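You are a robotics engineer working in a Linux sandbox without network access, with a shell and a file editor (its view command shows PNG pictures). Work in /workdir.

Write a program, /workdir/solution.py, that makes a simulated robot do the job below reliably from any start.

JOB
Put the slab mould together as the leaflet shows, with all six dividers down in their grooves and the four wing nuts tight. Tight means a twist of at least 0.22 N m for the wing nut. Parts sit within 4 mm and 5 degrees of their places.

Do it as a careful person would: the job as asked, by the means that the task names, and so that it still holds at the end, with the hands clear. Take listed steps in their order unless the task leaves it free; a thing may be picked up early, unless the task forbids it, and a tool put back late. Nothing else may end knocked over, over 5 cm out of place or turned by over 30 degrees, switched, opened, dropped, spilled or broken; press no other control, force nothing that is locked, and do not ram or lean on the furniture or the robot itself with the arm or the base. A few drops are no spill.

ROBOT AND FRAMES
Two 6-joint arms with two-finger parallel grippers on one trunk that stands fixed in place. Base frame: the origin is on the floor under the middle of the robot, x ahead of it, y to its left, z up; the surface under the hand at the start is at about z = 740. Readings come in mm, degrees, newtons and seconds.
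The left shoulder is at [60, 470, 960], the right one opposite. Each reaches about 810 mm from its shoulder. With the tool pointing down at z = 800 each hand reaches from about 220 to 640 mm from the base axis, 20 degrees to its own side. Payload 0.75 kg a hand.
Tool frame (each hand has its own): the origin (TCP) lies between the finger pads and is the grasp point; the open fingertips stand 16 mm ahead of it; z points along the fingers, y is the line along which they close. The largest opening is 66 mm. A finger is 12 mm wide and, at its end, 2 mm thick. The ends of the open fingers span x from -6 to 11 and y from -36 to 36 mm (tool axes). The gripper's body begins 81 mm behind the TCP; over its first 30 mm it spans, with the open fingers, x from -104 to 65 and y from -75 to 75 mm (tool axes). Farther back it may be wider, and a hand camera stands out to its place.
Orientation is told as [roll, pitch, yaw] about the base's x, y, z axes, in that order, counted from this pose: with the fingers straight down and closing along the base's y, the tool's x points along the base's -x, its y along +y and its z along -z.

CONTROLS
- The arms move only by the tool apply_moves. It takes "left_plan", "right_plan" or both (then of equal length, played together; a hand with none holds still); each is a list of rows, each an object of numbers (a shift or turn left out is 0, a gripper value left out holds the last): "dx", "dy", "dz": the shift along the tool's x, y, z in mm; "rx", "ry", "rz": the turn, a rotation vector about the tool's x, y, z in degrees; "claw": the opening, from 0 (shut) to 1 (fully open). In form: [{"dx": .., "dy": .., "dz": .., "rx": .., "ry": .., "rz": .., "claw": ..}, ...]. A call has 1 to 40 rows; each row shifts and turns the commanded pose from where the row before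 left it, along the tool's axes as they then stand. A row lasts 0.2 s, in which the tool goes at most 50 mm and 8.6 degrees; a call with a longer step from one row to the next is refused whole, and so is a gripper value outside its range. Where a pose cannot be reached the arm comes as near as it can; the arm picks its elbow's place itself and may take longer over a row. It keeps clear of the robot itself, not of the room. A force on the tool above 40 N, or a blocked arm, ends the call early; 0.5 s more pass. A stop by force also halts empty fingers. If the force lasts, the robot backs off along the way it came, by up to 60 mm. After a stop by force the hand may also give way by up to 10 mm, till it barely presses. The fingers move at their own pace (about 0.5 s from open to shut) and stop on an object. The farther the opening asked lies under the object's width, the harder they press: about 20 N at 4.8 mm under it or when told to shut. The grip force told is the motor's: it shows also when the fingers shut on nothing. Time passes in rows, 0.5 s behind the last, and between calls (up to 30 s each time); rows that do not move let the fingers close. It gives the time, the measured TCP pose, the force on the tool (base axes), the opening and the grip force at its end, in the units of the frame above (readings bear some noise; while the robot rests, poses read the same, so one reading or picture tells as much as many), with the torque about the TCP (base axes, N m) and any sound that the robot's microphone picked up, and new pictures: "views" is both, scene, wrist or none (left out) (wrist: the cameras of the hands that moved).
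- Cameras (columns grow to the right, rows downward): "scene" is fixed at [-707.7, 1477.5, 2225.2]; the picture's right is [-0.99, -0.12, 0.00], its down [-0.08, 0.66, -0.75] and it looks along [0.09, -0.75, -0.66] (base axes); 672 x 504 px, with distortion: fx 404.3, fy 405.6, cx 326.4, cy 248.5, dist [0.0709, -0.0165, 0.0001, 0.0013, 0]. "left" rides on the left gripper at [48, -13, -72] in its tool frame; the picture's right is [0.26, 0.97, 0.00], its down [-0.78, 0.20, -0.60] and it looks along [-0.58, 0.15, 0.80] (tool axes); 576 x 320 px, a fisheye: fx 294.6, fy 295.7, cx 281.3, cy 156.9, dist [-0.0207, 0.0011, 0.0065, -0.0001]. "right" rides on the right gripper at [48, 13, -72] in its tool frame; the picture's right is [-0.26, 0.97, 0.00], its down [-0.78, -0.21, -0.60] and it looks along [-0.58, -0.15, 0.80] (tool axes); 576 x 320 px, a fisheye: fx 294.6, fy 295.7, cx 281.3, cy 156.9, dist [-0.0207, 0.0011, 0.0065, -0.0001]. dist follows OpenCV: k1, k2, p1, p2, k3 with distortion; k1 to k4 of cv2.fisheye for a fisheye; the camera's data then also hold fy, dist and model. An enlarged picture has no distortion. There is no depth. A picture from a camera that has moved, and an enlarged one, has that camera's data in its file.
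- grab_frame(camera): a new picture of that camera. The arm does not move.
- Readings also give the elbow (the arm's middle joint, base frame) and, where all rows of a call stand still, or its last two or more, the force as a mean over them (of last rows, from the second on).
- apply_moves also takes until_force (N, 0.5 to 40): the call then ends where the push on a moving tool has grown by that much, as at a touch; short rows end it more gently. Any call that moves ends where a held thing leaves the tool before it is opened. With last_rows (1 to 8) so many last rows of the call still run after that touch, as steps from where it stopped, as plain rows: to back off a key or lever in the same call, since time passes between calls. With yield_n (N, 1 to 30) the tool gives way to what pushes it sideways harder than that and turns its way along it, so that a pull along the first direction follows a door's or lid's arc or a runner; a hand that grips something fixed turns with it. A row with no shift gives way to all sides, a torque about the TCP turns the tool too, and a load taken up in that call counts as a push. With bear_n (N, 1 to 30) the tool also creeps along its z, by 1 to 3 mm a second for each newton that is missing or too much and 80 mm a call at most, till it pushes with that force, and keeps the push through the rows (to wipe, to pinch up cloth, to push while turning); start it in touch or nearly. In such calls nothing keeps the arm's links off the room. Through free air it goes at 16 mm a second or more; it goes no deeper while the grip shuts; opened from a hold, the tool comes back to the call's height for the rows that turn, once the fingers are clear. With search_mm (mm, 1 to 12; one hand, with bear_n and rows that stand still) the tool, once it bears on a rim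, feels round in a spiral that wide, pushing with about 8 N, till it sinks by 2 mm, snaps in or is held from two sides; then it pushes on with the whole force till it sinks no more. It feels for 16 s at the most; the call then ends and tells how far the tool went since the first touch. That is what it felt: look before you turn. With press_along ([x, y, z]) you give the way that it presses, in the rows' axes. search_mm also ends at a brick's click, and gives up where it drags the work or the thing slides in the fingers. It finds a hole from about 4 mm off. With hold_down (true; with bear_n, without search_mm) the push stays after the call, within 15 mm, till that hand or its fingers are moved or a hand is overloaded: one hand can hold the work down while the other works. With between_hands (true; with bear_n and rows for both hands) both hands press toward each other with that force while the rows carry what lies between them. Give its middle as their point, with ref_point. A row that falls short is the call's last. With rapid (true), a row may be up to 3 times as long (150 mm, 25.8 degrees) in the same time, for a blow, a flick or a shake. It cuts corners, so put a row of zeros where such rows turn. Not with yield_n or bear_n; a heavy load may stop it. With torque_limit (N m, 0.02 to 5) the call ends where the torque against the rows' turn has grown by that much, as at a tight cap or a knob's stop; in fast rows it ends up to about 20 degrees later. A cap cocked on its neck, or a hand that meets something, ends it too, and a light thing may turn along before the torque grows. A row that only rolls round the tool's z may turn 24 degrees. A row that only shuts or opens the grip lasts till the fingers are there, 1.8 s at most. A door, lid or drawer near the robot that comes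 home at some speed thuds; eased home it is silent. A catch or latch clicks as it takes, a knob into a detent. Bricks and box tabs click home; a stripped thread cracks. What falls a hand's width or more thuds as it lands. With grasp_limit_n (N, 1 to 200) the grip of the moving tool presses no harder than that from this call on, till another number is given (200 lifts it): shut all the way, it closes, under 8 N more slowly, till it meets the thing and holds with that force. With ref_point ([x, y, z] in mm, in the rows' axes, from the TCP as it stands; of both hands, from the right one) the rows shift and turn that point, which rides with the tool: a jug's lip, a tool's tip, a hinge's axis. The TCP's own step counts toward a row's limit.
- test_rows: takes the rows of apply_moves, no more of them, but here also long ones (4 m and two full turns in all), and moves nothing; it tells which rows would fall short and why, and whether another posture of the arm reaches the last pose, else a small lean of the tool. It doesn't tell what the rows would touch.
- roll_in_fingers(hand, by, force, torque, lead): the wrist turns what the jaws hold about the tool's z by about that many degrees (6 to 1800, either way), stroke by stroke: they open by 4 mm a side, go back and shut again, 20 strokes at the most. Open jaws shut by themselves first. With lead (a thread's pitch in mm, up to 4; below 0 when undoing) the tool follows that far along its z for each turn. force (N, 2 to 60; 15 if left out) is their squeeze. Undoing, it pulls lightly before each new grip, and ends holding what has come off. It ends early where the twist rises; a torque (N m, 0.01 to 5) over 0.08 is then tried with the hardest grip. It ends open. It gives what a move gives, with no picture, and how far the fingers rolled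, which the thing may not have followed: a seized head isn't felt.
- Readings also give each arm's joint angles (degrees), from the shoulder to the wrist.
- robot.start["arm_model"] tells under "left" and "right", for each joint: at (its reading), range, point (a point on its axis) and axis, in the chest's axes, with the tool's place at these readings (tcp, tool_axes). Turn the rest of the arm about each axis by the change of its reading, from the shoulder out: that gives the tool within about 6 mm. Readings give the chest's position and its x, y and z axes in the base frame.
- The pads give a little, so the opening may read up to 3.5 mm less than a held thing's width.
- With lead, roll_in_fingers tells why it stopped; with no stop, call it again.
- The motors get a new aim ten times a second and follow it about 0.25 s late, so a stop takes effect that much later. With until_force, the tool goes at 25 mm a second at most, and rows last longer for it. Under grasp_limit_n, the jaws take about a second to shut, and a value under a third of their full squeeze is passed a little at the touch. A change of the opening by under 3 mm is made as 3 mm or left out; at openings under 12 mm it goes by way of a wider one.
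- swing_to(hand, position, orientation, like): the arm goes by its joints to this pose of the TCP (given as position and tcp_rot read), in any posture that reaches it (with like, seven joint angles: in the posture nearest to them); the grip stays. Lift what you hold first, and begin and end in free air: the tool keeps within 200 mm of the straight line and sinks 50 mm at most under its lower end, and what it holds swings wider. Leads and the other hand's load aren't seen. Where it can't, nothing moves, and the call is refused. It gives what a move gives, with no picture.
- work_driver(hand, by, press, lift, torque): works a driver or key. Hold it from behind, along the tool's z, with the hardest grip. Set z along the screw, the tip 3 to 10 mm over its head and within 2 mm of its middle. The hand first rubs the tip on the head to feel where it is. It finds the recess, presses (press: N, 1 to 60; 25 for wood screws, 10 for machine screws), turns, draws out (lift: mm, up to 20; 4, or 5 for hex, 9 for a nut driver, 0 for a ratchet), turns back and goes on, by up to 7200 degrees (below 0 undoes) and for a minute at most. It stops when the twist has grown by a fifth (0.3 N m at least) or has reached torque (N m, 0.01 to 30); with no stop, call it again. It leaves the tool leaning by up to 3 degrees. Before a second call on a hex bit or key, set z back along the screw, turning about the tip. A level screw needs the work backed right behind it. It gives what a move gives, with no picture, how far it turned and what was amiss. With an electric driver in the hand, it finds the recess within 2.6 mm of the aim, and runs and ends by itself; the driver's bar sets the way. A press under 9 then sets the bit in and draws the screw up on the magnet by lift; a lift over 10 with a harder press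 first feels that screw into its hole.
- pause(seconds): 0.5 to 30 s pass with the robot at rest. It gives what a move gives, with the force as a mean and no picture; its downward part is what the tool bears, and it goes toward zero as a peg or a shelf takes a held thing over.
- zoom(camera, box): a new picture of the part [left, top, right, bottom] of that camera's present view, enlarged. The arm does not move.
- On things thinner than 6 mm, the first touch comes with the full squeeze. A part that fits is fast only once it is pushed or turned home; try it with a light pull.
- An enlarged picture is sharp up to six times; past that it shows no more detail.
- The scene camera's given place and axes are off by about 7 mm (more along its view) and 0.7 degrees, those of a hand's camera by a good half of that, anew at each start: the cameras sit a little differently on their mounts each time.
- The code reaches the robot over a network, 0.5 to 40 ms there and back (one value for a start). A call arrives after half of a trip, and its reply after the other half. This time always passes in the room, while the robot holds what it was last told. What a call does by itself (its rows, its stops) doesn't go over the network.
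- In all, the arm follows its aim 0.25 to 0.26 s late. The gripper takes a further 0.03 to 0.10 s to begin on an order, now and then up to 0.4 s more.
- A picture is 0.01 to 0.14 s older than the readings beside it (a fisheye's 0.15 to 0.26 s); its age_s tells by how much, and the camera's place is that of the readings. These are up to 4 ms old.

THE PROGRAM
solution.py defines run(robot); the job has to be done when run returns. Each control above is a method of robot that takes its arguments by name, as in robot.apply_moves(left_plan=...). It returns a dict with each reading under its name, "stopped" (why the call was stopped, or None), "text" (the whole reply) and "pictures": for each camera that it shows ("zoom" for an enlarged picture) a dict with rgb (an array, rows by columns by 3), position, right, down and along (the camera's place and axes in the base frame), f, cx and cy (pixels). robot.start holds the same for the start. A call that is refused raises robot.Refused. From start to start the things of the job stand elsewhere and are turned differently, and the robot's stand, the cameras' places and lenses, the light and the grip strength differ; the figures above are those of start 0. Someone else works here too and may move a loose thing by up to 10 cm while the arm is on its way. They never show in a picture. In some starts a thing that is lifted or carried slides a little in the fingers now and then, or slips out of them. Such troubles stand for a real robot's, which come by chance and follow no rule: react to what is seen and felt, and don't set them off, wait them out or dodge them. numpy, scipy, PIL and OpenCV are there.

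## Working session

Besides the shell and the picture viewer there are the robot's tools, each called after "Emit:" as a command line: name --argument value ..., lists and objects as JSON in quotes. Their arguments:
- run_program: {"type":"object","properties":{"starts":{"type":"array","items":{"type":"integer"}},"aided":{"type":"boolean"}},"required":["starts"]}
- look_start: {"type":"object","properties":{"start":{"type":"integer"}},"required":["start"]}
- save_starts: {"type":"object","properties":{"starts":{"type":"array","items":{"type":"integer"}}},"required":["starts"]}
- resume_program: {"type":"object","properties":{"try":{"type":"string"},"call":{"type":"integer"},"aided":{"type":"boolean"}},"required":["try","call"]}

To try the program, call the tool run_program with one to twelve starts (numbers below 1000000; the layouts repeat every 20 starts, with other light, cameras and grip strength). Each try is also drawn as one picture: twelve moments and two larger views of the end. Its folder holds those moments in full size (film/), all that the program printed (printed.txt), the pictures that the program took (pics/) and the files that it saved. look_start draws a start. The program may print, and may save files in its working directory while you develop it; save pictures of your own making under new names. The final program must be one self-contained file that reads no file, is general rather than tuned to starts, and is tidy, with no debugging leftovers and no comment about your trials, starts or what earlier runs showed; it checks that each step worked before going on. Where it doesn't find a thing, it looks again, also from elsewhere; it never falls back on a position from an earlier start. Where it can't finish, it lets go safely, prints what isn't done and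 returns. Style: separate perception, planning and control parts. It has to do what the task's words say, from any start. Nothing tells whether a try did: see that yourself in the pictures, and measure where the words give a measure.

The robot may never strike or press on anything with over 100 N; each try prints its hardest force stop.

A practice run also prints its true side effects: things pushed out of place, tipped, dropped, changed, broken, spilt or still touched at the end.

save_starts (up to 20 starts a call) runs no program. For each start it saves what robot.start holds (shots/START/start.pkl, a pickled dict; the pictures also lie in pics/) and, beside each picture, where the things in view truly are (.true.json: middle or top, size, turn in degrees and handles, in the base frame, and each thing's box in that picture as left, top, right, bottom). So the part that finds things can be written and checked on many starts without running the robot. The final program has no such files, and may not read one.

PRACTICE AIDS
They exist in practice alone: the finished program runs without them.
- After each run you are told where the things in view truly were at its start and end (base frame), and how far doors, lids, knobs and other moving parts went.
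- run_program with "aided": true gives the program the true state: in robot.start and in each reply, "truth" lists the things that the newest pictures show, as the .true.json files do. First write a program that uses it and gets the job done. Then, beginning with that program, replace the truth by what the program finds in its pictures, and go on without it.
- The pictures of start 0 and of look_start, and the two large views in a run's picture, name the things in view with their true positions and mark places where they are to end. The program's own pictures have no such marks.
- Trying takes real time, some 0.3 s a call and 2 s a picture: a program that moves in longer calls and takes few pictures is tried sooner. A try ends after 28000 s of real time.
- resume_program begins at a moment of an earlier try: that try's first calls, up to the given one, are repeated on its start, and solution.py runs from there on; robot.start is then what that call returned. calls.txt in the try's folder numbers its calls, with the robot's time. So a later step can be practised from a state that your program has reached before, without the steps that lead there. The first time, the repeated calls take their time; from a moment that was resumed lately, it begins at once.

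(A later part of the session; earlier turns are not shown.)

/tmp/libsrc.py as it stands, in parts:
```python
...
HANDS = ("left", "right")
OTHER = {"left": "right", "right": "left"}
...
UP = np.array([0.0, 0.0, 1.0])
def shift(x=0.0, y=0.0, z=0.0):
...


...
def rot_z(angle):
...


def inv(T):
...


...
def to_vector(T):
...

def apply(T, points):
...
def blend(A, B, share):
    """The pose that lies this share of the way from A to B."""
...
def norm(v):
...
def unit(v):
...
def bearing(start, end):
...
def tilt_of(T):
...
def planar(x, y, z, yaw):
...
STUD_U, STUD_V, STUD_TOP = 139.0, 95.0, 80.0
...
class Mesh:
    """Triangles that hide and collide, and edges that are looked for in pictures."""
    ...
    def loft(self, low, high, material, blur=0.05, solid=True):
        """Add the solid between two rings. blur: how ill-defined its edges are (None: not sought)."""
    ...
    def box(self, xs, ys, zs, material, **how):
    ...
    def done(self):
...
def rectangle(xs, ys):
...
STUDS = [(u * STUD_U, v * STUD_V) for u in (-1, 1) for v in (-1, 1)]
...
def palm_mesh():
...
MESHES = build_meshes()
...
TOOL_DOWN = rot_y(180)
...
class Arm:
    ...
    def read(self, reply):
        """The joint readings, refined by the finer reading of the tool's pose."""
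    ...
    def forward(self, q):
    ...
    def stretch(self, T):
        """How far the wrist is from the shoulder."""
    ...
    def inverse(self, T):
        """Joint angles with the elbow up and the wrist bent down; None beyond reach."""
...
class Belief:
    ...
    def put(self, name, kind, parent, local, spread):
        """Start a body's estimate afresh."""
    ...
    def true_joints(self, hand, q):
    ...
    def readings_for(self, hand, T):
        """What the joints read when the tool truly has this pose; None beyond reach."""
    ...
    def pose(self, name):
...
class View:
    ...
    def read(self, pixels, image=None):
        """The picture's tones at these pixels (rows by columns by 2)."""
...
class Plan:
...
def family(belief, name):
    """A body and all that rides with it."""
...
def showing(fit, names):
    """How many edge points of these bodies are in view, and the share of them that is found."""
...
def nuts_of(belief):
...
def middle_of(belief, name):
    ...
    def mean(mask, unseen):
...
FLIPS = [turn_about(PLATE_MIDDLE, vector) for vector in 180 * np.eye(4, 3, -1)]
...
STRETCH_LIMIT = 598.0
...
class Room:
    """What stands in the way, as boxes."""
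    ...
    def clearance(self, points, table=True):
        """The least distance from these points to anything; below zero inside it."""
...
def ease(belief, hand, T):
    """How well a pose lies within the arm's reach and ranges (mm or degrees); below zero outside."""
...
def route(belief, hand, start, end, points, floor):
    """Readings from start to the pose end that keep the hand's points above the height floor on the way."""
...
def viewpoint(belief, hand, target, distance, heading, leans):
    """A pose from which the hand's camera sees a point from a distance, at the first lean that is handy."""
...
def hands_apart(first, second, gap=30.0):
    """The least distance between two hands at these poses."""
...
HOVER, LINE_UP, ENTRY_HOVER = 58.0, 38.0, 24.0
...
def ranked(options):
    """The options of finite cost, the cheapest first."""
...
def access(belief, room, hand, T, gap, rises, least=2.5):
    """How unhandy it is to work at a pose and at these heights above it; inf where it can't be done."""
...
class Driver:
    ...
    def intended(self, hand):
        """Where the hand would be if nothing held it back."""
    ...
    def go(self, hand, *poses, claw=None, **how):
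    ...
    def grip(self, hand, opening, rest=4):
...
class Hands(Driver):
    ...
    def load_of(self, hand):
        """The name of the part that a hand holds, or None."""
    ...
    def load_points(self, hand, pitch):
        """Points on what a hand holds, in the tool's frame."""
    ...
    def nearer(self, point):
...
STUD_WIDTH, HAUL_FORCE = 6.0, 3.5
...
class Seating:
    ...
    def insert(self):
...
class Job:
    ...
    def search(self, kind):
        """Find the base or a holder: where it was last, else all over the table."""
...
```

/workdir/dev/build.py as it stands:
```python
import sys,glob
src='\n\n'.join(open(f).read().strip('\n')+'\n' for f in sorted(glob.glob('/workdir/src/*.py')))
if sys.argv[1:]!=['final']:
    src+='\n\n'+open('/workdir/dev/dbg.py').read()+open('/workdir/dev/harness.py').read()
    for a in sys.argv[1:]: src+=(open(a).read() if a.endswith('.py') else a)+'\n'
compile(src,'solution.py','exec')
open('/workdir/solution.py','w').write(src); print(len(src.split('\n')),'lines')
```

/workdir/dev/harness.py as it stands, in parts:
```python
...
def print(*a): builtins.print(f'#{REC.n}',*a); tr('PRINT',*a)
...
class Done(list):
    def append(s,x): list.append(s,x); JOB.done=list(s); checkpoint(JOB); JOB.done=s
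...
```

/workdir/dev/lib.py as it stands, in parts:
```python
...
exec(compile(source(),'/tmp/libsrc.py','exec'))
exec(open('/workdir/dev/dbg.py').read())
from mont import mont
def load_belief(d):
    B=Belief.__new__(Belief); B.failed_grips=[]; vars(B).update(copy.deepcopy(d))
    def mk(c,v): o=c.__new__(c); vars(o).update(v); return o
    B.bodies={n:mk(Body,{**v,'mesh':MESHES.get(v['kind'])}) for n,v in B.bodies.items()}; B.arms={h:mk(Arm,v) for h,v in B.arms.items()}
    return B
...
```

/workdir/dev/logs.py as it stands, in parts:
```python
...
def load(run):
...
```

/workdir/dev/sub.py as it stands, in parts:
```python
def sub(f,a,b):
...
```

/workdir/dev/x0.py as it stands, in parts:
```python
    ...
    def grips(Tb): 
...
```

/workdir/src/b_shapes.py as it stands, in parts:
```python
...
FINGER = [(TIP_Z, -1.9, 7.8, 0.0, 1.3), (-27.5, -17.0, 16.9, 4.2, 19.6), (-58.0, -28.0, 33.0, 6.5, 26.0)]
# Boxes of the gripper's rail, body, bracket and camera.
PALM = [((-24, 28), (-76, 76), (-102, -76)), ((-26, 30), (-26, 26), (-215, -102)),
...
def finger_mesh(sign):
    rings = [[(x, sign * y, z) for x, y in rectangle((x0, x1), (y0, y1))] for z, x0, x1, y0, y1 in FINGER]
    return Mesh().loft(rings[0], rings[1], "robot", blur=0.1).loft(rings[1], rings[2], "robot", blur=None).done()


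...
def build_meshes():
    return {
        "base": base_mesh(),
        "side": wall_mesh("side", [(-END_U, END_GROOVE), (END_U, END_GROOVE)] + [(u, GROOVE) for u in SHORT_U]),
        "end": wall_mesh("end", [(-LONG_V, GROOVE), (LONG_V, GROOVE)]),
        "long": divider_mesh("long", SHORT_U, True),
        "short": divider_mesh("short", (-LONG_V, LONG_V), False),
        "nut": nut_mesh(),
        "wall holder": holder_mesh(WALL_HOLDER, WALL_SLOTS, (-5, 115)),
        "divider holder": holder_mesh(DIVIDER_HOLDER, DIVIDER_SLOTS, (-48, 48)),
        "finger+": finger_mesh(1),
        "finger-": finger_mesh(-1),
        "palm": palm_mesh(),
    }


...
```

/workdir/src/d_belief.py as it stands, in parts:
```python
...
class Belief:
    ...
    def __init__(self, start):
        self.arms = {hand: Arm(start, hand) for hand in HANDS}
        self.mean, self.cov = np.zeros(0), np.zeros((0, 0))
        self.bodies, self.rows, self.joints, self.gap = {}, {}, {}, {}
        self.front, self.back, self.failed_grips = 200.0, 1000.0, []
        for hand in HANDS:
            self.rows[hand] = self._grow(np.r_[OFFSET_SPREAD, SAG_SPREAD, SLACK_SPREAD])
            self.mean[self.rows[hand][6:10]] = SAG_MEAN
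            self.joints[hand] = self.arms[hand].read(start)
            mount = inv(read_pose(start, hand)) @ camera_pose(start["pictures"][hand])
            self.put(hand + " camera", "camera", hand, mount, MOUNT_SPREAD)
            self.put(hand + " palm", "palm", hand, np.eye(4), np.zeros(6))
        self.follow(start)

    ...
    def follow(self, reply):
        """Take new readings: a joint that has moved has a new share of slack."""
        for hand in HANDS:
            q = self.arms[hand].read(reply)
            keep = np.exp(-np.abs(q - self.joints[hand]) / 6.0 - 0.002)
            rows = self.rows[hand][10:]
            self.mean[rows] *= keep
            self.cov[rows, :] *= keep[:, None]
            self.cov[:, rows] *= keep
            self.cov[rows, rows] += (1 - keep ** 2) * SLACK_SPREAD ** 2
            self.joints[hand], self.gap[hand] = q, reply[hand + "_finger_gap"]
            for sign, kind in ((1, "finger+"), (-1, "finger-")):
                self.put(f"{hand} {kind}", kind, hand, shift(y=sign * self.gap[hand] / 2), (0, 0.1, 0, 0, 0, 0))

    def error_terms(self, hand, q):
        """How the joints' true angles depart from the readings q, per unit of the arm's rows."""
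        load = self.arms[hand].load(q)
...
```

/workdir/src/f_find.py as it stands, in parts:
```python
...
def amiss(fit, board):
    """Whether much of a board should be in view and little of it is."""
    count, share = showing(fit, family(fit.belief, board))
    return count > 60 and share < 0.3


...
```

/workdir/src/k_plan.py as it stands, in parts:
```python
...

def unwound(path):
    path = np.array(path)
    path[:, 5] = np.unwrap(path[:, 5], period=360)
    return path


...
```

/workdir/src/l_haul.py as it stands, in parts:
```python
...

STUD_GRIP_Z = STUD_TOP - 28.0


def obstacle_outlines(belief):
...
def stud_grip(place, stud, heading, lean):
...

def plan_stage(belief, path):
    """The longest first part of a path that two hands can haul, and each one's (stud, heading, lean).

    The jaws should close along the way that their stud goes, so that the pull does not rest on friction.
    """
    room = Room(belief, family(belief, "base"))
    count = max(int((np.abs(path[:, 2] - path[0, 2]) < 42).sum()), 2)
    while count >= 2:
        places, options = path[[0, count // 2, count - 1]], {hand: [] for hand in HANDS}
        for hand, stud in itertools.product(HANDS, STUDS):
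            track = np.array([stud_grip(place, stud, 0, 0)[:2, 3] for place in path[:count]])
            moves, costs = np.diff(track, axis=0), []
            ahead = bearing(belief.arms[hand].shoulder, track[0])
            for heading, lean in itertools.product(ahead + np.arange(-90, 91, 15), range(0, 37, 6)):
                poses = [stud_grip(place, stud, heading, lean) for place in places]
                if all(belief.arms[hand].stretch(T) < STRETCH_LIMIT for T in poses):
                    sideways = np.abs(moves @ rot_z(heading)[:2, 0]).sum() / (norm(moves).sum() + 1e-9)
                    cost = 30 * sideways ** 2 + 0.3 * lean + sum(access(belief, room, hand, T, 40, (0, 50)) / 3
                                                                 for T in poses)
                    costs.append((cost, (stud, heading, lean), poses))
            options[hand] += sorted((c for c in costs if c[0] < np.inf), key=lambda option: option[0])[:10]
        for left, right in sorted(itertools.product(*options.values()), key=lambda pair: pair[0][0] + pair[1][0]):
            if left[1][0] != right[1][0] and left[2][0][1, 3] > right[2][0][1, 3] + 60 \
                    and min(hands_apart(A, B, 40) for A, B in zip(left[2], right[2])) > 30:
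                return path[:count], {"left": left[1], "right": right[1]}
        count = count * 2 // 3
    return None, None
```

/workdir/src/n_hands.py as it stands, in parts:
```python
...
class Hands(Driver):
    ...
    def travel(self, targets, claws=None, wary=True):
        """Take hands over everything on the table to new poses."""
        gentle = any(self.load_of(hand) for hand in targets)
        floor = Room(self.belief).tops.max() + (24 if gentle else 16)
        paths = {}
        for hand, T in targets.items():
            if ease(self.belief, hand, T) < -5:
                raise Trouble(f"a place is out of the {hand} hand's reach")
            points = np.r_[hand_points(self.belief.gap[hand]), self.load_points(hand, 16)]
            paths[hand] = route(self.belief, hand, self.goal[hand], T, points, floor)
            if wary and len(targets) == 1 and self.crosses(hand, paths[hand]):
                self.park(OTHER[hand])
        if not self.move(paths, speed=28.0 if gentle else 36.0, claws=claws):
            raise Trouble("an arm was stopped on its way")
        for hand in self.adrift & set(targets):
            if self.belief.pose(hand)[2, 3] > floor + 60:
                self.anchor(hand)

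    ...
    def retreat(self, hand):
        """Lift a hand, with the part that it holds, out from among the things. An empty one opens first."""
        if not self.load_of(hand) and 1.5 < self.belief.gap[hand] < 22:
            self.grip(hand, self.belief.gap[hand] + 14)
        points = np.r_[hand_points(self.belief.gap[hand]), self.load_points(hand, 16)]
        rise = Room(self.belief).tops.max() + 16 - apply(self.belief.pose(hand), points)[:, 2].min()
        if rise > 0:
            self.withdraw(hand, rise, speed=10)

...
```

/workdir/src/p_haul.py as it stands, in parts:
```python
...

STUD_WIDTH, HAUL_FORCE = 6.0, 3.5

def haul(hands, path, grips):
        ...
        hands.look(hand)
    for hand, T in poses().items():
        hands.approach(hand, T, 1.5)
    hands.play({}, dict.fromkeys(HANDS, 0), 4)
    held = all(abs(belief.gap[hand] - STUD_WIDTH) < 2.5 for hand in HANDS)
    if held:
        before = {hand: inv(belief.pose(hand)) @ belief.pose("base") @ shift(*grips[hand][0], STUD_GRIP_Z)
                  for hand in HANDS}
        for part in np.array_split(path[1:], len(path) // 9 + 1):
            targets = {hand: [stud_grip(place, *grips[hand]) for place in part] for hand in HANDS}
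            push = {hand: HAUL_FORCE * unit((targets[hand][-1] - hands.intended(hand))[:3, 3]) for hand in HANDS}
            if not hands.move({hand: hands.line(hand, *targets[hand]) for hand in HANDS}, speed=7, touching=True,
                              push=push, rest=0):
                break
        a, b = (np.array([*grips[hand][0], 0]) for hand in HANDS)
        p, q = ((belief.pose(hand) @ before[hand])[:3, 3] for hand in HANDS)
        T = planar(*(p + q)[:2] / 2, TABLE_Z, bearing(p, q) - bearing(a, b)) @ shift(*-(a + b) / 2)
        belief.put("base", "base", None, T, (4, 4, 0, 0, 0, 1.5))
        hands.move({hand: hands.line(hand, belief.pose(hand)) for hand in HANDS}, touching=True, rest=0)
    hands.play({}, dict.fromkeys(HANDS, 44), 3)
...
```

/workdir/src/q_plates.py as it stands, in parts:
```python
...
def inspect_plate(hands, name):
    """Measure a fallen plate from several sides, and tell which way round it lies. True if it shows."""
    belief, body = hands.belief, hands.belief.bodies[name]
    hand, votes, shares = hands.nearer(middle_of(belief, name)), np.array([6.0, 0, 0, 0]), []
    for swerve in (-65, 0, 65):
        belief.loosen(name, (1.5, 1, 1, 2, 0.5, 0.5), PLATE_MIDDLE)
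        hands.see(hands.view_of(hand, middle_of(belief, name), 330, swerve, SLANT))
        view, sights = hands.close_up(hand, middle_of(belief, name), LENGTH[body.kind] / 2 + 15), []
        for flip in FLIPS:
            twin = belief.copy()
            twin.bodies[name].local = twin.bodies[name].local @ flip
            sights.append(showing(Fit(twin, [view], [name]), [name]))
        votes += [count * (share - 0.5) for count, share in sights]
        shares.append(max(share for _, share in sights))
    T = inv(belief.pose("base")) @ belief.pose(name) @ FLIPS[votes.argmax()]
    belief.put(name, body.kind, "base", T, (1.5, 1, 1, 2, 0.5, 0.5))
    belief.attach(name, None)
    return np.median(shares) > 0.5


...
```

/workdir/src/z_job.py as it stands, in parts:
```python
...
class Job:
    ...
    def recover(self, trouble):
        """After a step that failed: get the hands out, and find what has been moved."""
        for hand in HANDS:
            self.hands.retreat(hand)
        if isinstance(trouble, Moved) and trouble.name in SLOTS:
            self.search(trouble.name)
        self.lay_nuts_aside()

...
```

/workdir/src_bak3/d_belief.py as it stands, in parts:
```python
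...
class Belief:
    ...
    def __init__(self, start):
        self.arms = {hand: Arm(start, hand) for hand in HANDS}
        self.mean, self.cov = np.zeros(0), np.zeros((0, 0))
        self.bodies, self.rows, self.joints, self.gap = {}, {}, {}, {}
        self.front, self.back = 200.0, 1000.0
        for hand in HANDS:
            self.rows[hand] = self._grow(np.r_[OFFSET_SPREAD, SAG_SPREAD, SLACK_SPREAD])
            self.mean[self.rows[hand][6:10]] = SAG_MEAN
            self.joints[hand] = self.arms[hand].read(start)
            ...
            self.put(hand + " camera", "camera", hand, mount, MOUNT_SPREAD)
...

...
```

View /tmp/a.jpg

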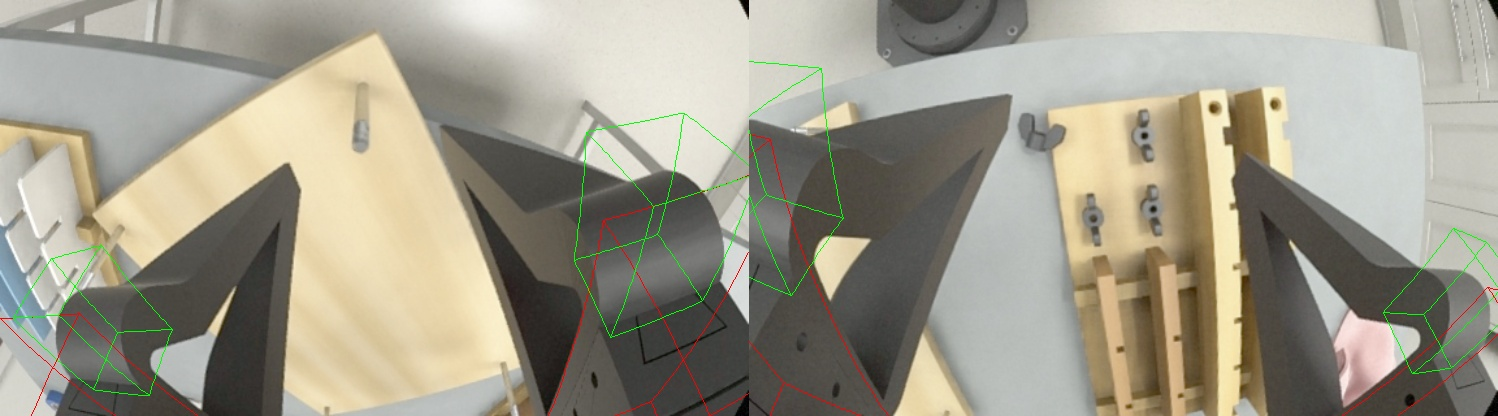

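```bash
cd /workdir; cat src/h_plates.py src/g_nuts.py dev/sub.py dev/x5.py
```

```text
# ----------------------------------------------------------------------------
# Perception: finding a wall or a divider that has fallen
# ----------------------------------------------------------------------------

PLATE_MIDDLE = np.array([0.0, 0.0, HEIGHT / 2])
FLIPS = [turn_about(PLATE_MIDDLE, vector) for vector in 180 * np.eye(4, 3, -1)]


def rendered(belief, plan, eye):
    """The tones that the known things should have in a plan drawn from an eye, and their heights."""
    rays = unit(plan.points[plan.valid] - eye)
    depth, tone, _ = cast(eye, rays, [(belief.bodies[name].mesh, belief.pose(name)) for name in belief.visible()])
    tones, heights = np.zeros_like(plan.tones), np.full(plan.valid.shape, TABLE_Z, np.float32)
    tones[plan.valid], heights[plan.valid] = tone - TABLE_TONE, np.maximum(eye[2] + depth * rays[:, 2], TABLE_Z)
    return tones, heights


class Clues:
    """What a view shows that the known things don't explain: edges, and the colour of a kind of plate."""

    def __init__(self, belief, view, kind):
        plan = Plan(belief, view, TABLE_Z + 20, 2.0)
        self.eye, self.origin, self.pitch = belief.pose(view.camera)[:3, 3], plan.points[0, 0], plan.pitch
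        expected, heights = rendered(belief, plan, self.eye)
        steps = norm(np.concatenate(np.gradient(np.dstack([expected, heights / 60]), axis=(0, 1)), -1))
        fresh = ~ndimage.binary_dilation((steps > 0.05) | ~plan.valid, iterations=1)
        gx, gy = np.gradient(plan.tones, axis=(0, 1))
        xx, yy, xy = (gx * gx).sum(-1), (gy * gy).sum(-1), (gx * gy).sum(-1)
        edges = np.dstack([yy - xx, -2 * xy]) * (fresh / (xx + yy + 0.04 ** 2))[..., None]
        colour, shade = MATERIALS[kind]
        own = tones(colour) - TABLE_TONE - (shade / 3, 0, 0)
        unknown, unlike = (norm((plan.tones - tone) / (0.45, 0.1, 0.13)) for tone in (expected, own))
        colour = np.clip(np.minimum(unknown, 2.5) - unlike, -1, 1) * plan.valid
        self.maps = np.dstack([cv2.GaussianBlur(np.float32(np.dstack([edges, colour])), (0, 0), 1.5), heights])

    def read(self, points):
        """The places of points in the plan, and the maps there; nothing where known things hide them."""
        rays = points - np.float32(self.eye)
        flat = rays[..., :2] * (np.float32(self.origin[2] - self.eye[2]) / rays[..., 2:])
        flat = (flat + np.float32(self.eye - self.origin)[:2]) / np.float32(self.pitch)
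        maps = cv2.remap(self.maps, np.ascontiguousarray(flat[..., ::-1]), None, cv2.INTER_LINEAR)
        return flat, maps[..., :3] * (points[..., 2:] > maps[..., 3:] - 4)

    def score(self, kind, poses):
        """How well a plate shows in each of these poses of its middle."""
        half, total = np.array([LENGTH[kind], THICKNESS[kind], HEIGHT]) / 2, 0
        eye = np.einsum("nji,nj->ni", poses[:, :3, :3], self.eye - poses[:, :3, 3]) / half
        for axis, count in ((0, 12), (2, 4)):
            for face, rim in itertools.product((-1, 1), repeat=2):
                line = np.tile([rim, face, rim], (count, 1)).astype(float)
                line[:, axis] = np.linspace(-0.9, 0.9, count)
                flat, maps = self.read(placed_points(poses, line * half))
                x, y = unit(flat[:, -1] - flat[:, 0]).T
                seen = (eye[:, 1] * face > 1) | (eye[:, 2 - axis] * rim > 1)
                total = total + seen * (maps[..., :2].sum(1) * np.c_[x * x - y * y, 2 * x * y]).sum(1) / 48
        inside = np.array(list(itertools.product(np.linspace(-0.93, 0.93, 12), [0], (-0.7, 0, 0.7))))
        return total + 0.5 * self.read(placed_points(poses, inside * half))[1][..., 2].mean(1)


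def placed_points(poses, points):
    return np.float32(points) @ np.float32(poses[:, :3, :3]).transpose(0, 2, 1) + np.float32(poses[:, None, :3, 3])


def pose_stack(shifts, turns):
    poses = np.tile(np.eye(4), (len(shifts), 1, 1))
    poses[:, :3, :3], poses[:, :3, 3] = turns.as_matrix(), shifts
    return poses


def fallen_poses(belief, kind, last, random, count=30000):
    """Chance poses of a plate's middle that rest on the known things around its last pose."""
    wide = np.where(random.random((count, 1)) < 0.3, 3.0, 1.0)
    x, y, yaw = (random.normal(size=(count, 3)) * wide * (30, 40, 14)).T
    roll = np.where(random.random(count) < 0.6, random.choice((-90, 0, 90), count), random.uniform(-110, 110, count))
    pitch = random.normal(size=count) * np.where(random.random(count) < 0.5, 0.1, 10)
    poses = planar(*apply(last, PLATE_MIDDLE)[:2], 0, yaw_of(last)) @ pose_stack(
        np.c_[x, y, 0 * x], Rotation.from_euler("xyz", np.c_[roll, pitch, yaw], degrees=True))
    grid = np.stack(np.meshgrid(*(np.arange(a, b, 3.0) for a, b in zip(WORK_LOW, WORK_HIGH)), [TABLE_Z], indexing="ij"), -1)
    floor = floor_heights(belief, grid.reshape(-1, 3)).reshape(grid.shape[:2])
    points = placed_points(poses, box_points(MESHES[kind].low, MESHES[kind].high, 26) - PLATE_MIDDLE)
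    cells = np.clip((points[..., :2] - WORK_LOW) / 3 + 0.5, 0, np.subtract(floor.shape, 1)).astype(int)
    poses[:, 2, 3] = (floor[cells[..., 0], cells[..., 1]] - points[..., 2]).max(1)
    return poses


def plate_guesses(belief, name, clues, places):
    """Poses (score, pose) of a lost plate that suit the clues, the best first. places: where it may stand upright."""
    kind, last, random = belief.bodies[name].kind, belief.pose(name), np.random.default_rng(len(clues))

    def score(poses):
        return sum(clue.score(kind, poses) for clue in clues) / len(clues)

    standing = np.array([T @ shift(along, 0, HEIGHT / 2) for T in places for along in range(-90, 91, 10)])
    poses = np.concatenate([standing, fallen_poses(belief, kind, last, random)])
    poses = poses[np.argsort(-score(poses))[:120]]
    for width in np.geomspace(1.5, 0.2, 14):
        steps = random.normal(size=(24 * len(poses), 6)) * width * (8, 3, 3, 8, 2, 2)
        steps *= random.random(steps.shape) < 0.6
        steps[::24] = 0
        trials = np.repeat(poses, 24, 0) @ pose_stack(steps[:, :3], Rotation.from_rotvec(steps[:, 3:], degrees=True))
        poses = trials[score(trials).reshape(-1, 24).argmax(1) + 24 * np.arange(len(poses))]
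    guesses, scores = [], score(poses)
    for k in np.argsort(-scores):
        T = max((poses[k] @ shift(*-PLATE_MIDDLE) @ flip for flip in FLIPS), key=lambda T: (T * last)[:3, :3].sum())
        if all(np.abs(to_vector(inv(T) @ other) / (25, 8, 8, 20, 6, 6)).max() > 1 for _, other in guesses):
            guesses.append((scores[k], T))
    return guesses


def find_plate(belief, view, name, clues, places):
    """Search for a lost plate: the best fit to the newest view, on a copy of the belief, or None."""
    trials = []
    for score, T in plate_guesses(belief, name, clues, places)[:3]:
        twin = belief.copy()
        twin.put(name, twin.bodies[name].kind, "base", inv(twin.pose("base")) @ T, np.zeros(6))
        twin.attach(name, None)
        twin.loosen(name, (5, 3, 3, 7, 2, 2), PLATE_MIDDLE)
        fit = Fit(twin, [view], [name])
        count, share = showing(fit, [name])
        if count > 20 and share > 0.4:
            trials.append((share + 3 * score, fit))
    return max(trials, key=lambda trial: trial[0], default=(0, None))[1]
# ----------------------------------------------------------------------------
# Perception: finding nuts, upright or fallen
# ----------------------------------------------------------------------------

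LEVELS = TABLE_Z + np.array([0.0, HOLDER_FLOOR, BASE_SIZE[2], MOULD_TOP])
NUT_PIECES = [np.array([(x, y, z) for x, y in circle(0, 0, HUB_RADIUS) for z in (0, HUB_HEIGHT)])] + [
    np.array([(sign * x, y * WING_THICKNESS / 2, z) for x, z in WING for y in (-1, 1)]) for sign in (-1, 1)]
NUT_POINTS = np.concatenate(NUT_PIECES)


def nuts_of(belief):
    return [name for name in belief.visible() if belief.bodies[name].kind == "nut"]


def middle_of(belief, name):
    return apply(belief.pose(name), belief.bodies[name].mesh.centre)


def floor_heights(belief, points):
    """The height of what lies under each of these points, nuts and hands aside."""
    placed = [(belief.bodies[name].mesh, belief.pose(name)) for name in belief.visible()
              if belief.carrier(name) is None and belief.bodies[name].kind != "nut"]
    top = np.r_[np.mean(points, 0)[:2], 2e4]
    rays = unit(np.asarray(points) - top)
    return np.maximum(top[2] + cast(top, rays, placed)[0] * rays[:, 2], TABLE_Z)


def nut_likeness(tone):
    """High where a tone is dark and not that of wood."""
    return 0.8 * tone[..., 2] - tone[..., 0]


def dark_spots(belief, view):
    """Points on the sight lines to dark grey patches of a nut's size, each with its contrast."""
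    plan = Plan(belief, view, TABLE_Z + 18, 2.0)
    bright, blue, valid = plan.tones[..., 0], plan.tones[..., 2], np.float32(plan.valid)
    like = ramp(bright, -0.1, -0.55) * ramp(blue, -0.5, -0.28) * ramp(blue, 0.3, 0.15) * valid
    x, y = np.meshgrid(*[np.arange(-18, 19) * plan.pitch] * 2)
    radius, sector = np.hypot(x, y), (np.arctan2(y, x) / RAD + 180) // 45 % 8

    def mean(mask, unseen):
        kernel = np.float32(mask / mask.sum())
        seen = cv2.filter2D(valid, -1, kernel)
        return np.where(seen > 0.6, cv2.filter2D(like, -1, kernel) / np.maximum(seen, 0.6), unseen)

    core = mean(radius < 11, -9)
    around = np.sort([mean((radius > 26) & (radius < 35) & (sector == k), 0) for k in range(8)], 0)[-3]
    score = (core - around) * (plan.points[..., 0] > belief.front - 10)
    labels, count = ndimage.label((score == ndimage.maximum_filter(score, 19)) & (score > 0.35))
    return [(score[peak], plan.points[peak]) for peak in ndimage.maximum_position(score, labels, range(1, count + 1))]


def behind_known_nut(belief, view, spot):
    eye = belief.pose(view.camera)[:3, 3]
    return any(norm(np.cross(middle_of(belief, name) - eye, unit(spot - eye))) < 17 for name in nuts_of(belief))


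def resting_poses():
    """The ways that a nut rests on a floor, with its middle over the origin, and how sure each is."""
    upright, loose = (1.5, 1.5, 0.3, 0.3, 0.3, 6), (3, 3, 3, 9, 9, 12)
    for yaw in range(0, 180, 15):
        yield rot_z(yaw), upright
        yield planar(0, 0, 2 * NUT_MIDDLE[2], yaw) @ rot_x(180), loose
    for yaw, roll in itertools.product(range(0, 360, 15), (-22, 0, 22)):
        yield planar(0, 0, HUB_RADIUS, yaw) @ rot_x(90) @ rot_z(roll) @ shift(*-NUT_MIDDLE), loose


def nut_guesses(belief, view, spot):
    """Poses (score, pose, spread) of a nut near a sight line, scored by how well its outline shows."""
    camera = belief.pose(view.camera)
    eye, back = camera[:3, 3], inv(camera)
    scale = min(1.6 * norm(spot - eye) / view.focal[0], 1)
    like = cv2.resize(nut_likeness(view.tones), None, fx=scale, fy=scale, interpolation=cv2.INTER_AREA)

    def slopes(image):
        return np.dstack(np.gradient(cv2.GaussianBlur(image, (0, 0), 1.2)))

    seen = slopes(like)
    seen = np.pad(seen / (norm(seen)[..., None] + 0.04), ((70, 70), (70, 70), (0, 0)))
    for level in LEVELS:
        point = eye + (spot - eye) * (level + 11 - eye[2]) / (spot[2] - eye[2])
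        if np.abs(floor_heights(belief, [(*xy, level) for xy in circle(*point[:2], 9, 8)]) - level).min() > 2:
            continue
        centre = np.round(view.project(apply(back, point)) * scale).astype(int)
        window = seen[max(centre[1], 0):centre[1] + 141, max(centre[0], 0):centre[0] + 141]
        if window.shape[:2] != (141, 141):
            continue
        moves = [view.project(apply(back, point + d)) - view.project(apply(back, point)) for d in np.eye(3)[:2]]
        for rest, spread in resting_poses():
            T, mask = shift(*point[:2], level) @ rest, np.zeros((95, 95), np.uint8)
            for piece in NUT_PIECES:
                pixels = (view.project(apply(back @ T, piece)) + 0.5) * scale - 0.5 - centre + 47
                cv2.fillConvexPoly(mask, cv2.convexHull(np.int32(pixels * 16)), 255, cv2.LINE_AA, 4)
            outline = slopes(np.float32(mask))
            _, score, _, where = cv2.minMaxLoc(cv2.matchTemplate(window, outline, cv2.TM_CCORR))
            offset = np.linalg.solve(np.transpose(moves) * scale, np.subtract(where, 23))
            yield score / norm(outline).sum(), shift(*offset) @ T, spread


def nut_candidates(belief, view, target):
    """Points on the sight lines to what may be nuts around a target, the likeliest first."""
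    rated = [(contrast, max((guess[0] for guess in nut_guesses(belief, view, spot)), default=0), spot)
             for contrast, spot in dark_spots(belief, view)
             if norm((spot - target)[:2]) < 230 and not behind_known_nut(belief, view, spot)]
    return [spot for _, outline, spot in sorted(rated, key=lambda r: -r[0] - 3 * r[1]) if outline > 0.42]


def find_nut(belief, view, spot, name):
    """Search an enlarged view for a nut near a point: the best fit, on a copy of the belief, or None."""
    trials, tried = [], []
    for score, T, spread in sorted(nut_guesses(belief, view, spot), key=lambda guess: -guess[0]):
        if len(tried) == 6 or score < 0.3:
            break
        if any(angle_between(T[:3, 2], U[:3, 2]) < 20 and abs(T[:3, 0] @ U[:3, 0]) > 0.95 and norm((T - U)[:3, 3]) < 7
               for U in tried):
            continue
        tried.append(T)
        twin = belief.copy()
        twin.put_as_seen(name, "nut", T, view.camera, np.zeros(6))
        twin.loosen(name, spread, NUT_MIDDLE)
        fit = Fit(twin, [view], [name])
        count, share = showing(fit, [name])
        if count > 30 and share > 0.55:
            trials.append((share - 0.003 * fit.surprise + 0.05 * (tilt_of(T) < 1), fit))
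    return max(trials, key=lambda trial: trial[0], default=(0, None))[1]
def sub(f,a,b):
    f='/workdir/'+f if '/' in f else '/workdir/src/'+f+'.py'
    s=open(f).read(); assert s.count(a)==1,(f,s.count(a),a); open(f,'w').write(s.replace(a,b))
RESUME="025_start4/ck190.pkl"
def experiment(job):
    for label, step, arguments in job.steps():
        if label not in job.done:
            if not job.attempt(label, step, arguments): return
            job.done.append(label)
            if label=='end +': return
```

```bash
cd /workdir; rm -rf src_bak4; cp -r src src_bak4; cat > /tmp/e.py <<'E'
import sys; sys.path.insert(0,'/workdir/dev')
from sub import sub
# occluders
sub('b_shapes','''    return Mesh().loft(rings[0], rings[1], "robot", blur=0.1).loft(rings[1], rings[2], "robot", blur=None).done()
''','''    mesh = Mesh().loft(rings[0], rings[1], "robot", blur=0.1).loft(rings[1], rings[2], "robot", blur=None)
    for xs, ys, zs in KNUCKLE:
        mesh.box(xs, sign * np.array(ys), zs, "robot", blur=None)
    return mesh.done()
''')
sub('b_shapes','''# Boxes of the gripper's rail''','''KNUCKLE = [((16, 31), (12, 27), (-58, -47)), ((-28, 33), (6.5, 34), (-76, -58))]
# Boxes of the gripper's rail''')
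sub('b_shapes','''        "palm": palm_mesh(),
''','''        "palm": palm_mesh(),
        "forearm": Mesh().box((-45, 45), (-45, 45), (-40, 350), "robot", blur=None).done(),
''')
sub('d_belief','''(0, 0.1, 0, 0, 0, 0))
''','''(0, 0.1, 0, 0, 0, 0))
            frames = self.arms[hand].frames(q)
            self.put(hand + " forearm", "forearm", hand, inv(frames[5]) @ frames[2], np.zeros(6))
''')
sub('d_belief','''        self.front, self.back, self.failed_grips = 200.0, 1000.0, []
''','''        self.front, self.back = 200.0, 1000.0
        self.failed_grips, self.false_alarms = [], []
''')
sub('f_find','''    """Whether much of a board should be in view and little of it is."""
    count, share = showing(fit, family(fit.belief, board))
    return count > 60 and share < 0.3''','''    """Whether much of a board should be in view and little of it is. Each false alarm raises the bar."""
    count, share = showing(fit, family(fit.belief, board))
    return count > 60 * 2 ** fit.belief.false_alarms.count(board) and share < 0.3''')
sub('z_job','''            self.search(trouble.name)
''','''            before = self.belief.pose(trouble.name)
            self.search(trouble.name)
            if np.abs(to_vector(inv(before) @ self.belief.pose(trouble.name))[[0, 1, 5]] / (12, 12, 4)).max() < 1:
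                self.belief.false_alarms.append(trouble.name)
''')
sub('dev/harness.py','B.failed_grips=[];','B.failed_grips=[]; B.false_alarms=[];')
# retreat out of a hand-over
sub('n_hands','''            self.grip(hand, self.belief.gap[hand] + 14)
        points''','''            self.grip(hand, self.belief.gap[hand] + 14)
        beside = apply(inv(self.belief.pose(hand)) @ self.belief.pose(OTHER[hand]), self.load_points(OTHER[hand], 16))
        if not self.load_of(hand) and (norm(beside) < 45).any():
            self.go(hand, self.belief.pose(hand) @ shift(z=-HOVER), speed=15)
        points''')
sub('n_hands','''An empty one opens first."""''','''

        An empty one opens first, and backs away from a part in the other hand.
        """''')
sub('n_hands','''among the things. 
''','''among the things.
''')
# flips
sub('q_plates','''    hand, votes, shares = hands.nearer(middle_of(belief, name)), np.array([6.0, 0, 0, 0]), []
''','''    hand, shares = hands.nearer(middle_of(belief, name)), []
    votes = np.array([6.0 + 40 * belief.pose(name)[2, 2], 0.0])
''')
sub('q_plates','''        for flip in FLIPS:
''','''        for flip in FLIPS[:2]:
''')
sub('q_plates','tell which way round it lies','tell which face is up')
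# haul
sub('l_haul','''STUD_GRIP_Z = STUD_TOP - 28.0
''','''STUD_GRIP_Z = STUD_TOP - 28.0
BASE_FRICTION = 7.0
''')
s=open('/workdir/src/l_haul.py').read()
s=s[:s.index('def plan_stage')]+'''def haul_forces(start, end, studs):
    """The forces on two studs that draw the base from one place to the next, against the friction of its corners."""
    A, B = (planar(x, y, 0, yaw) for x, y, yaw in (start, end))
    corners = np.c_[rectangle(*MESHES["base"].solids[0].T[:2]), np.zeros(4)]

    def wrenches(points):
        arms = np.asarray(points)[:, :2] @ blend(A, B, 0.5)[:2, :2].T
        return np.hstack([[(1, 0, 0), (0, 1, 0), (-y, x, 0)] for x, y in arms])

    drag = BASE_FRICTION / 4 * unit(apply(B, corners) - apply(A, corners))
    return (np.linalg.pinv(wrenches(studs)) @ wrenches(corners) @ drag.ravel()).reshape(2, 3)


def stud_holds(belief, room, hand, stud, places):
    """Ways (cost, (stud, heading, lean), poses) in which a hand can hold a stud at these places of the base."""
    arm, holds = belief.arms[hand], []
    ahead = bearing(arm.shoulder, stud_grip(places[0], stud, 0, 0)[:3, 3])
    for heading, lean in itertools.product(ahead + np.arange(-90, 91, 15), range(0, 37, 6)):
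        poses = [stud_grip(place, stud, heading, lean) for place in places]
        if all(arm.stretch(T) < STRETCH_LIMIT for T in poses):
            cost = 0.3 * lean + sum(access(belief, room, hand, T, 40, (0, 50)) for T in poses) / len(poses)
            holds.append((cost, (stud, heading, lean), poses))
    return ranked(holds)


def plan_stage(belief, path):
    """The longest first part of a path that two hands can haul, and each one's (stud, heading, lean).

    The jaws should close along the force that they exert, so that it does not rest on friction.
    """
    room = Room(belief, family(belief, "base"))
    count = max(int((np.abs(path[:, 2] - path[0, 2]) < 42).sum()), 2)
    while count >= 2:
        holds = {(hand, stud): stud_holds(belief, room, hand, stud, path[[0, count // 2, count - 1]])
                 for hand, stud in itertools.product(HANDS, STUDS)}
        pairs = []
        for studs in itertools.permutations(STUDS, 2):
            forces = np.array([haul_forces(a, b, studs) for a, b in zip(path, path[1:count])])
            rated = [ranked((cost + 1.5 * np.mean((pulls @ rot_z(grip[1])[:3, 0]) ** 2) + 0.2 * np.mean(norm(pulls) ** 2),
                             grip, poses) for cost, grip, poses in holds[hand, stud])[:10]
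                     for hand, stud, pulls in zip(HANDS, studs, forces.swapaxes(0, 1))]
            pairs += [(left[0] + right[0], left, right) for left, right in itertools.product(*rated)]
        for _, (_, left, lefts), (_, right, rights) in ranked(pairs):
            if lefts[0][1, 3] > rights[0][1, 3] + 60 and min(hands_apart(A, B, 40) for A, B in zip(lefts, rights)) > 30:
                return path[:count], {"left": left, "right": right}
        count = count * 2 // 3
    return None, None
'''
open('/workdir/src/l_haul.py','w').write(s)
sub('p_haul','STUD_WIDTH, HAUL_FORCE = 6.0, 3.5','STUD_WIDTH = 6.0')
sub('p_haul','''        for part in np.array_split(path[1:], len(path) // 9 + 1):
            targets = {hand: [stud_grip(place, *grips[hand]) for place in part] for hand in HANDS}
            push = {hand: HAUL_FORCE * unit((targets[hand][-1] - hands.intended(hand))[:3, 3]) for hand in HANDS}
''','''        for first in range(0, len(path) - 1, 4):
            part = path[first:first + 5]
            targets = {hand: [stud_grip(place, *grips[hand]) for place in part[1:]] for hand in HANDS}
            push = dict(zip(HANDS, haul_forces(part[0], part[-1], [grips[hand][0] for hand in HANDS])))
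''')
# low carry
sub('k_plan','''def unwound(path):''','''def low_route(belief, hand, start, end, points):
    """Readings that lead straight from start to the pose end, as low as the things on the way allow; or None."""
    arm, room = belief.arms[hand], Room(belief)
    ends = belief.true_joints(hand, start), arm.inverse(end)
    first = arm.forward(ends[0])
    count = int(max(np.abs(ends[1] - ends[0]).max() / 5, norm((end - first)[:3, 3]) / 12)) + 2
    poses, lifts = np.array([arm.forward(q) for q in np.linspace(*ends, count)]), []
    poses[:, :3, 3] = np.linspace(first[:3, 3], end[:3, 3], count)
    for T in poses:
        lifts.append(next((lift for lift in range(0, 120, 6) if room.clearance(apply(T, points) + lift * UP) > 16), 120))
    poses = [shift(z=lift) @ T for lift, T in zip(ndimage.maximum_filter1d(lifts, 5), poses)]
    if min(ease(belief, hand, T) for T in poses) < -5:
        return None
    path = unwound([start] + [belief.readings_for(hand, T) for T in (*poses, end)])
    return path if np.abs(np.diff(path, axis=0)).max() < 20 else None


def unwound(path):''')
sub('n_hands','''        """Take hands over everything on the table to new poses."""
        gentle''','''        """Take hands over everything on the table to new poses. A nut stays low: it would bounce far if it fell."""
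        gentle''')
sub('n_hands','''            paths[hand] = route(self.belief, hand, self.goal[hand], T, points, floor)
''','''            way = (self.belief, hand, self.goal[hand], T, points)
            path = low_route(*way) if self.load_of(hand) in nuts_of(self.belief) else None
            paths[hand] = route(*way, floor) if path is None else path
''')
E
python3 /tmp/e.py; python3 dev/build.py; cat dev/lib.py; cat > /tmp/p.py <<'E'
import sys; sys.path.insert(0,'/workdir/dev')
from logs import *
B=load_belief(pickle.load(open('/workdir/runs/028_start11/ck481.pkl','rb'))[0])
print(B.arms['left'].fore,B.arms['left'].upper,B.arms['left'].tool,B.arms['left'].low,B.arms['left'].high)
for y in range(260,421,40):
  for x in (340,380,420,460):
    o=[]
    for d in (430,500,570):
        for leans in ((16,22,10,28,34),(40,46,52)):
            T=viewpoint(B,'right',np.array([x,y,808.]),d,68,leans); o.append((round(ease(B,'right',T)),round(tilt_of(T@TOOL_DOWN)),round(T[2,3])))
    print(x,y,o)
E
python3 /tmp/p.py
```

```text
3291 lines
import glob,os,pickle,sys,time
def source(upto='z'):
    return ''.join(open(f).read() for f in sorted(glob.glob('/workdir/src/*.py')) if os.path.basename(f)[0]<=upto)
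open('/tmp/libsrc.py','w').write(source())
exec(compile(source(),'/tmp/libsrc.py','exec'))
exec(open('/workdir/dev/dbg.py').read())
from mont import mont
def load_belief(d):
    B=Belief.__new__(Belief); B.failed_grips=[]; vars(B).update(copy.deepcopy(d))
    def mk(c,v): o=c.__new__(c); vars(o).update(v); return o
    B.bodies={n:mk(Body,{**v,'mesh':MESHES.get(v['kind'])}) for n,v in B.bodies.items()}; B.arms={h:mk(Arm,v) for h,v in B.arms.items()}
    return B
def load_view(v):
    o=View.__new__(View); vars(o).update(v); return o
299.96523131856463 305.8921051612807 199.73895463829783 [-175. -104.    2. -175. -105. -175.] [175.  70. 178. 175. 126. 175.]
340 260 [(-18, 10, 1075), (7, 40, 930), (-12, 10, 1128), (15, 40, 953), (-13, 10, 1181), (31, 40, 977)]
380 260 [(27, 16, 1050), (5, 40, 930), (-21, 10, 1128), (10, 40, 953), (-21, 10, 1181), (24, 40, 977)]
420 260 [(68, 22, 1023), (7, 40, 930), (30, 16, 1099), (10, 40, 953), (38, 16, 1147), (20, 40, 977)]
460 260 [(53, 22, 1023), (12, 40, 930), (78, 22, 1066), (13, 40, 953), (26, 16, 1147), (21, 40, 977)]
340 300 [(3, 16, 1050), (13, 40, 930), (-43, 10, 1128), (18, 40, 953), (-42, 10, 1181), (30, 40, 977)]
380 300 [(-7, 16, 1050), (11, 40, 930), (10, 16, 1099), (14, 40, 953), (19, 16, 1147), (23, 40, 977)]
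420 300 [(35, 22, 1023), (13, 40, 930), (62, 22, 1066), (13, 40, 953), (10, 16, 1147), (19, 40, 977)]
460 300 [(21, 22, 1023), (16, 40, 930), (48, 22, 1066), (15, 40, 953), (68, 22, 1109), (20, 40, 977)]
340 340 [(-31, 16, 1050), (20, 40, 930), (-14, 16, 1099), (22, 40, 953), (-73, 10, 1181), (30, 40, 977)]
380 340 [(13, 22, 1023), (19, 40, 930), (-22, 16, 1099), (18, 40, 953), (-10, 16, 1147), (24, 40, 977)]
420 340 [(54, 28, 994), (20, 40, 930), (30, 22, 1066), (17, 40, 953), (-19, 16, 1147), (21, 40, 977)]
460 340 [(40, 28, 994), (23, 40, 930), (77, 28, 1031), (19, 40, 953), (39, 22, 1109), (21, 40, 977)]
340 380 [(-13, 22, 1023), (28, 40, 930), (-48, 16, 1099), (27, 40, 953), (-36, 16, 1147), (32, 40, 977)]
380 380 [(29, 28, 994), (27, 40, 930), (6, 22, 1066), (24, 40, 953), (-41, 16, 1147), (27, 40, 977)]
420 380 [(19, 28, 994), (29, 40, 930), (-3, 22, 1066), (23, 40, 953), (20, 22, 1109), (24, 40, 977)]
460 380 [(53, 34, 963), (32, 40, 930), (45, 28, 1031), (25, 40, 953), (9, 22, 1109), (24, 40, 977)]
340 420 [(-50, 22, 1023), (38, 40, 930), (-21, 22, 1066), (34, 40, 953), (-68, 16, 1147), (36, 40, 977)]
380 420 [(-7, 28, 994), (38, 40, 930), (-28, 22, 1066), (31, 40, 953), (-5, 22, 1109), (32, 40, 977)]
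420 420 [(30, 34, 963), (40, 40, 930), (22, 28, 1031), (31, 40, 953), (-12, 22, 1109), (29, 40, 977)]
460 420 [(18, 34, 963), (44, 40, 930), (66, 34, 993), (33, 40, 953), (45, 28, 1068), (29, 40, 977)]
```

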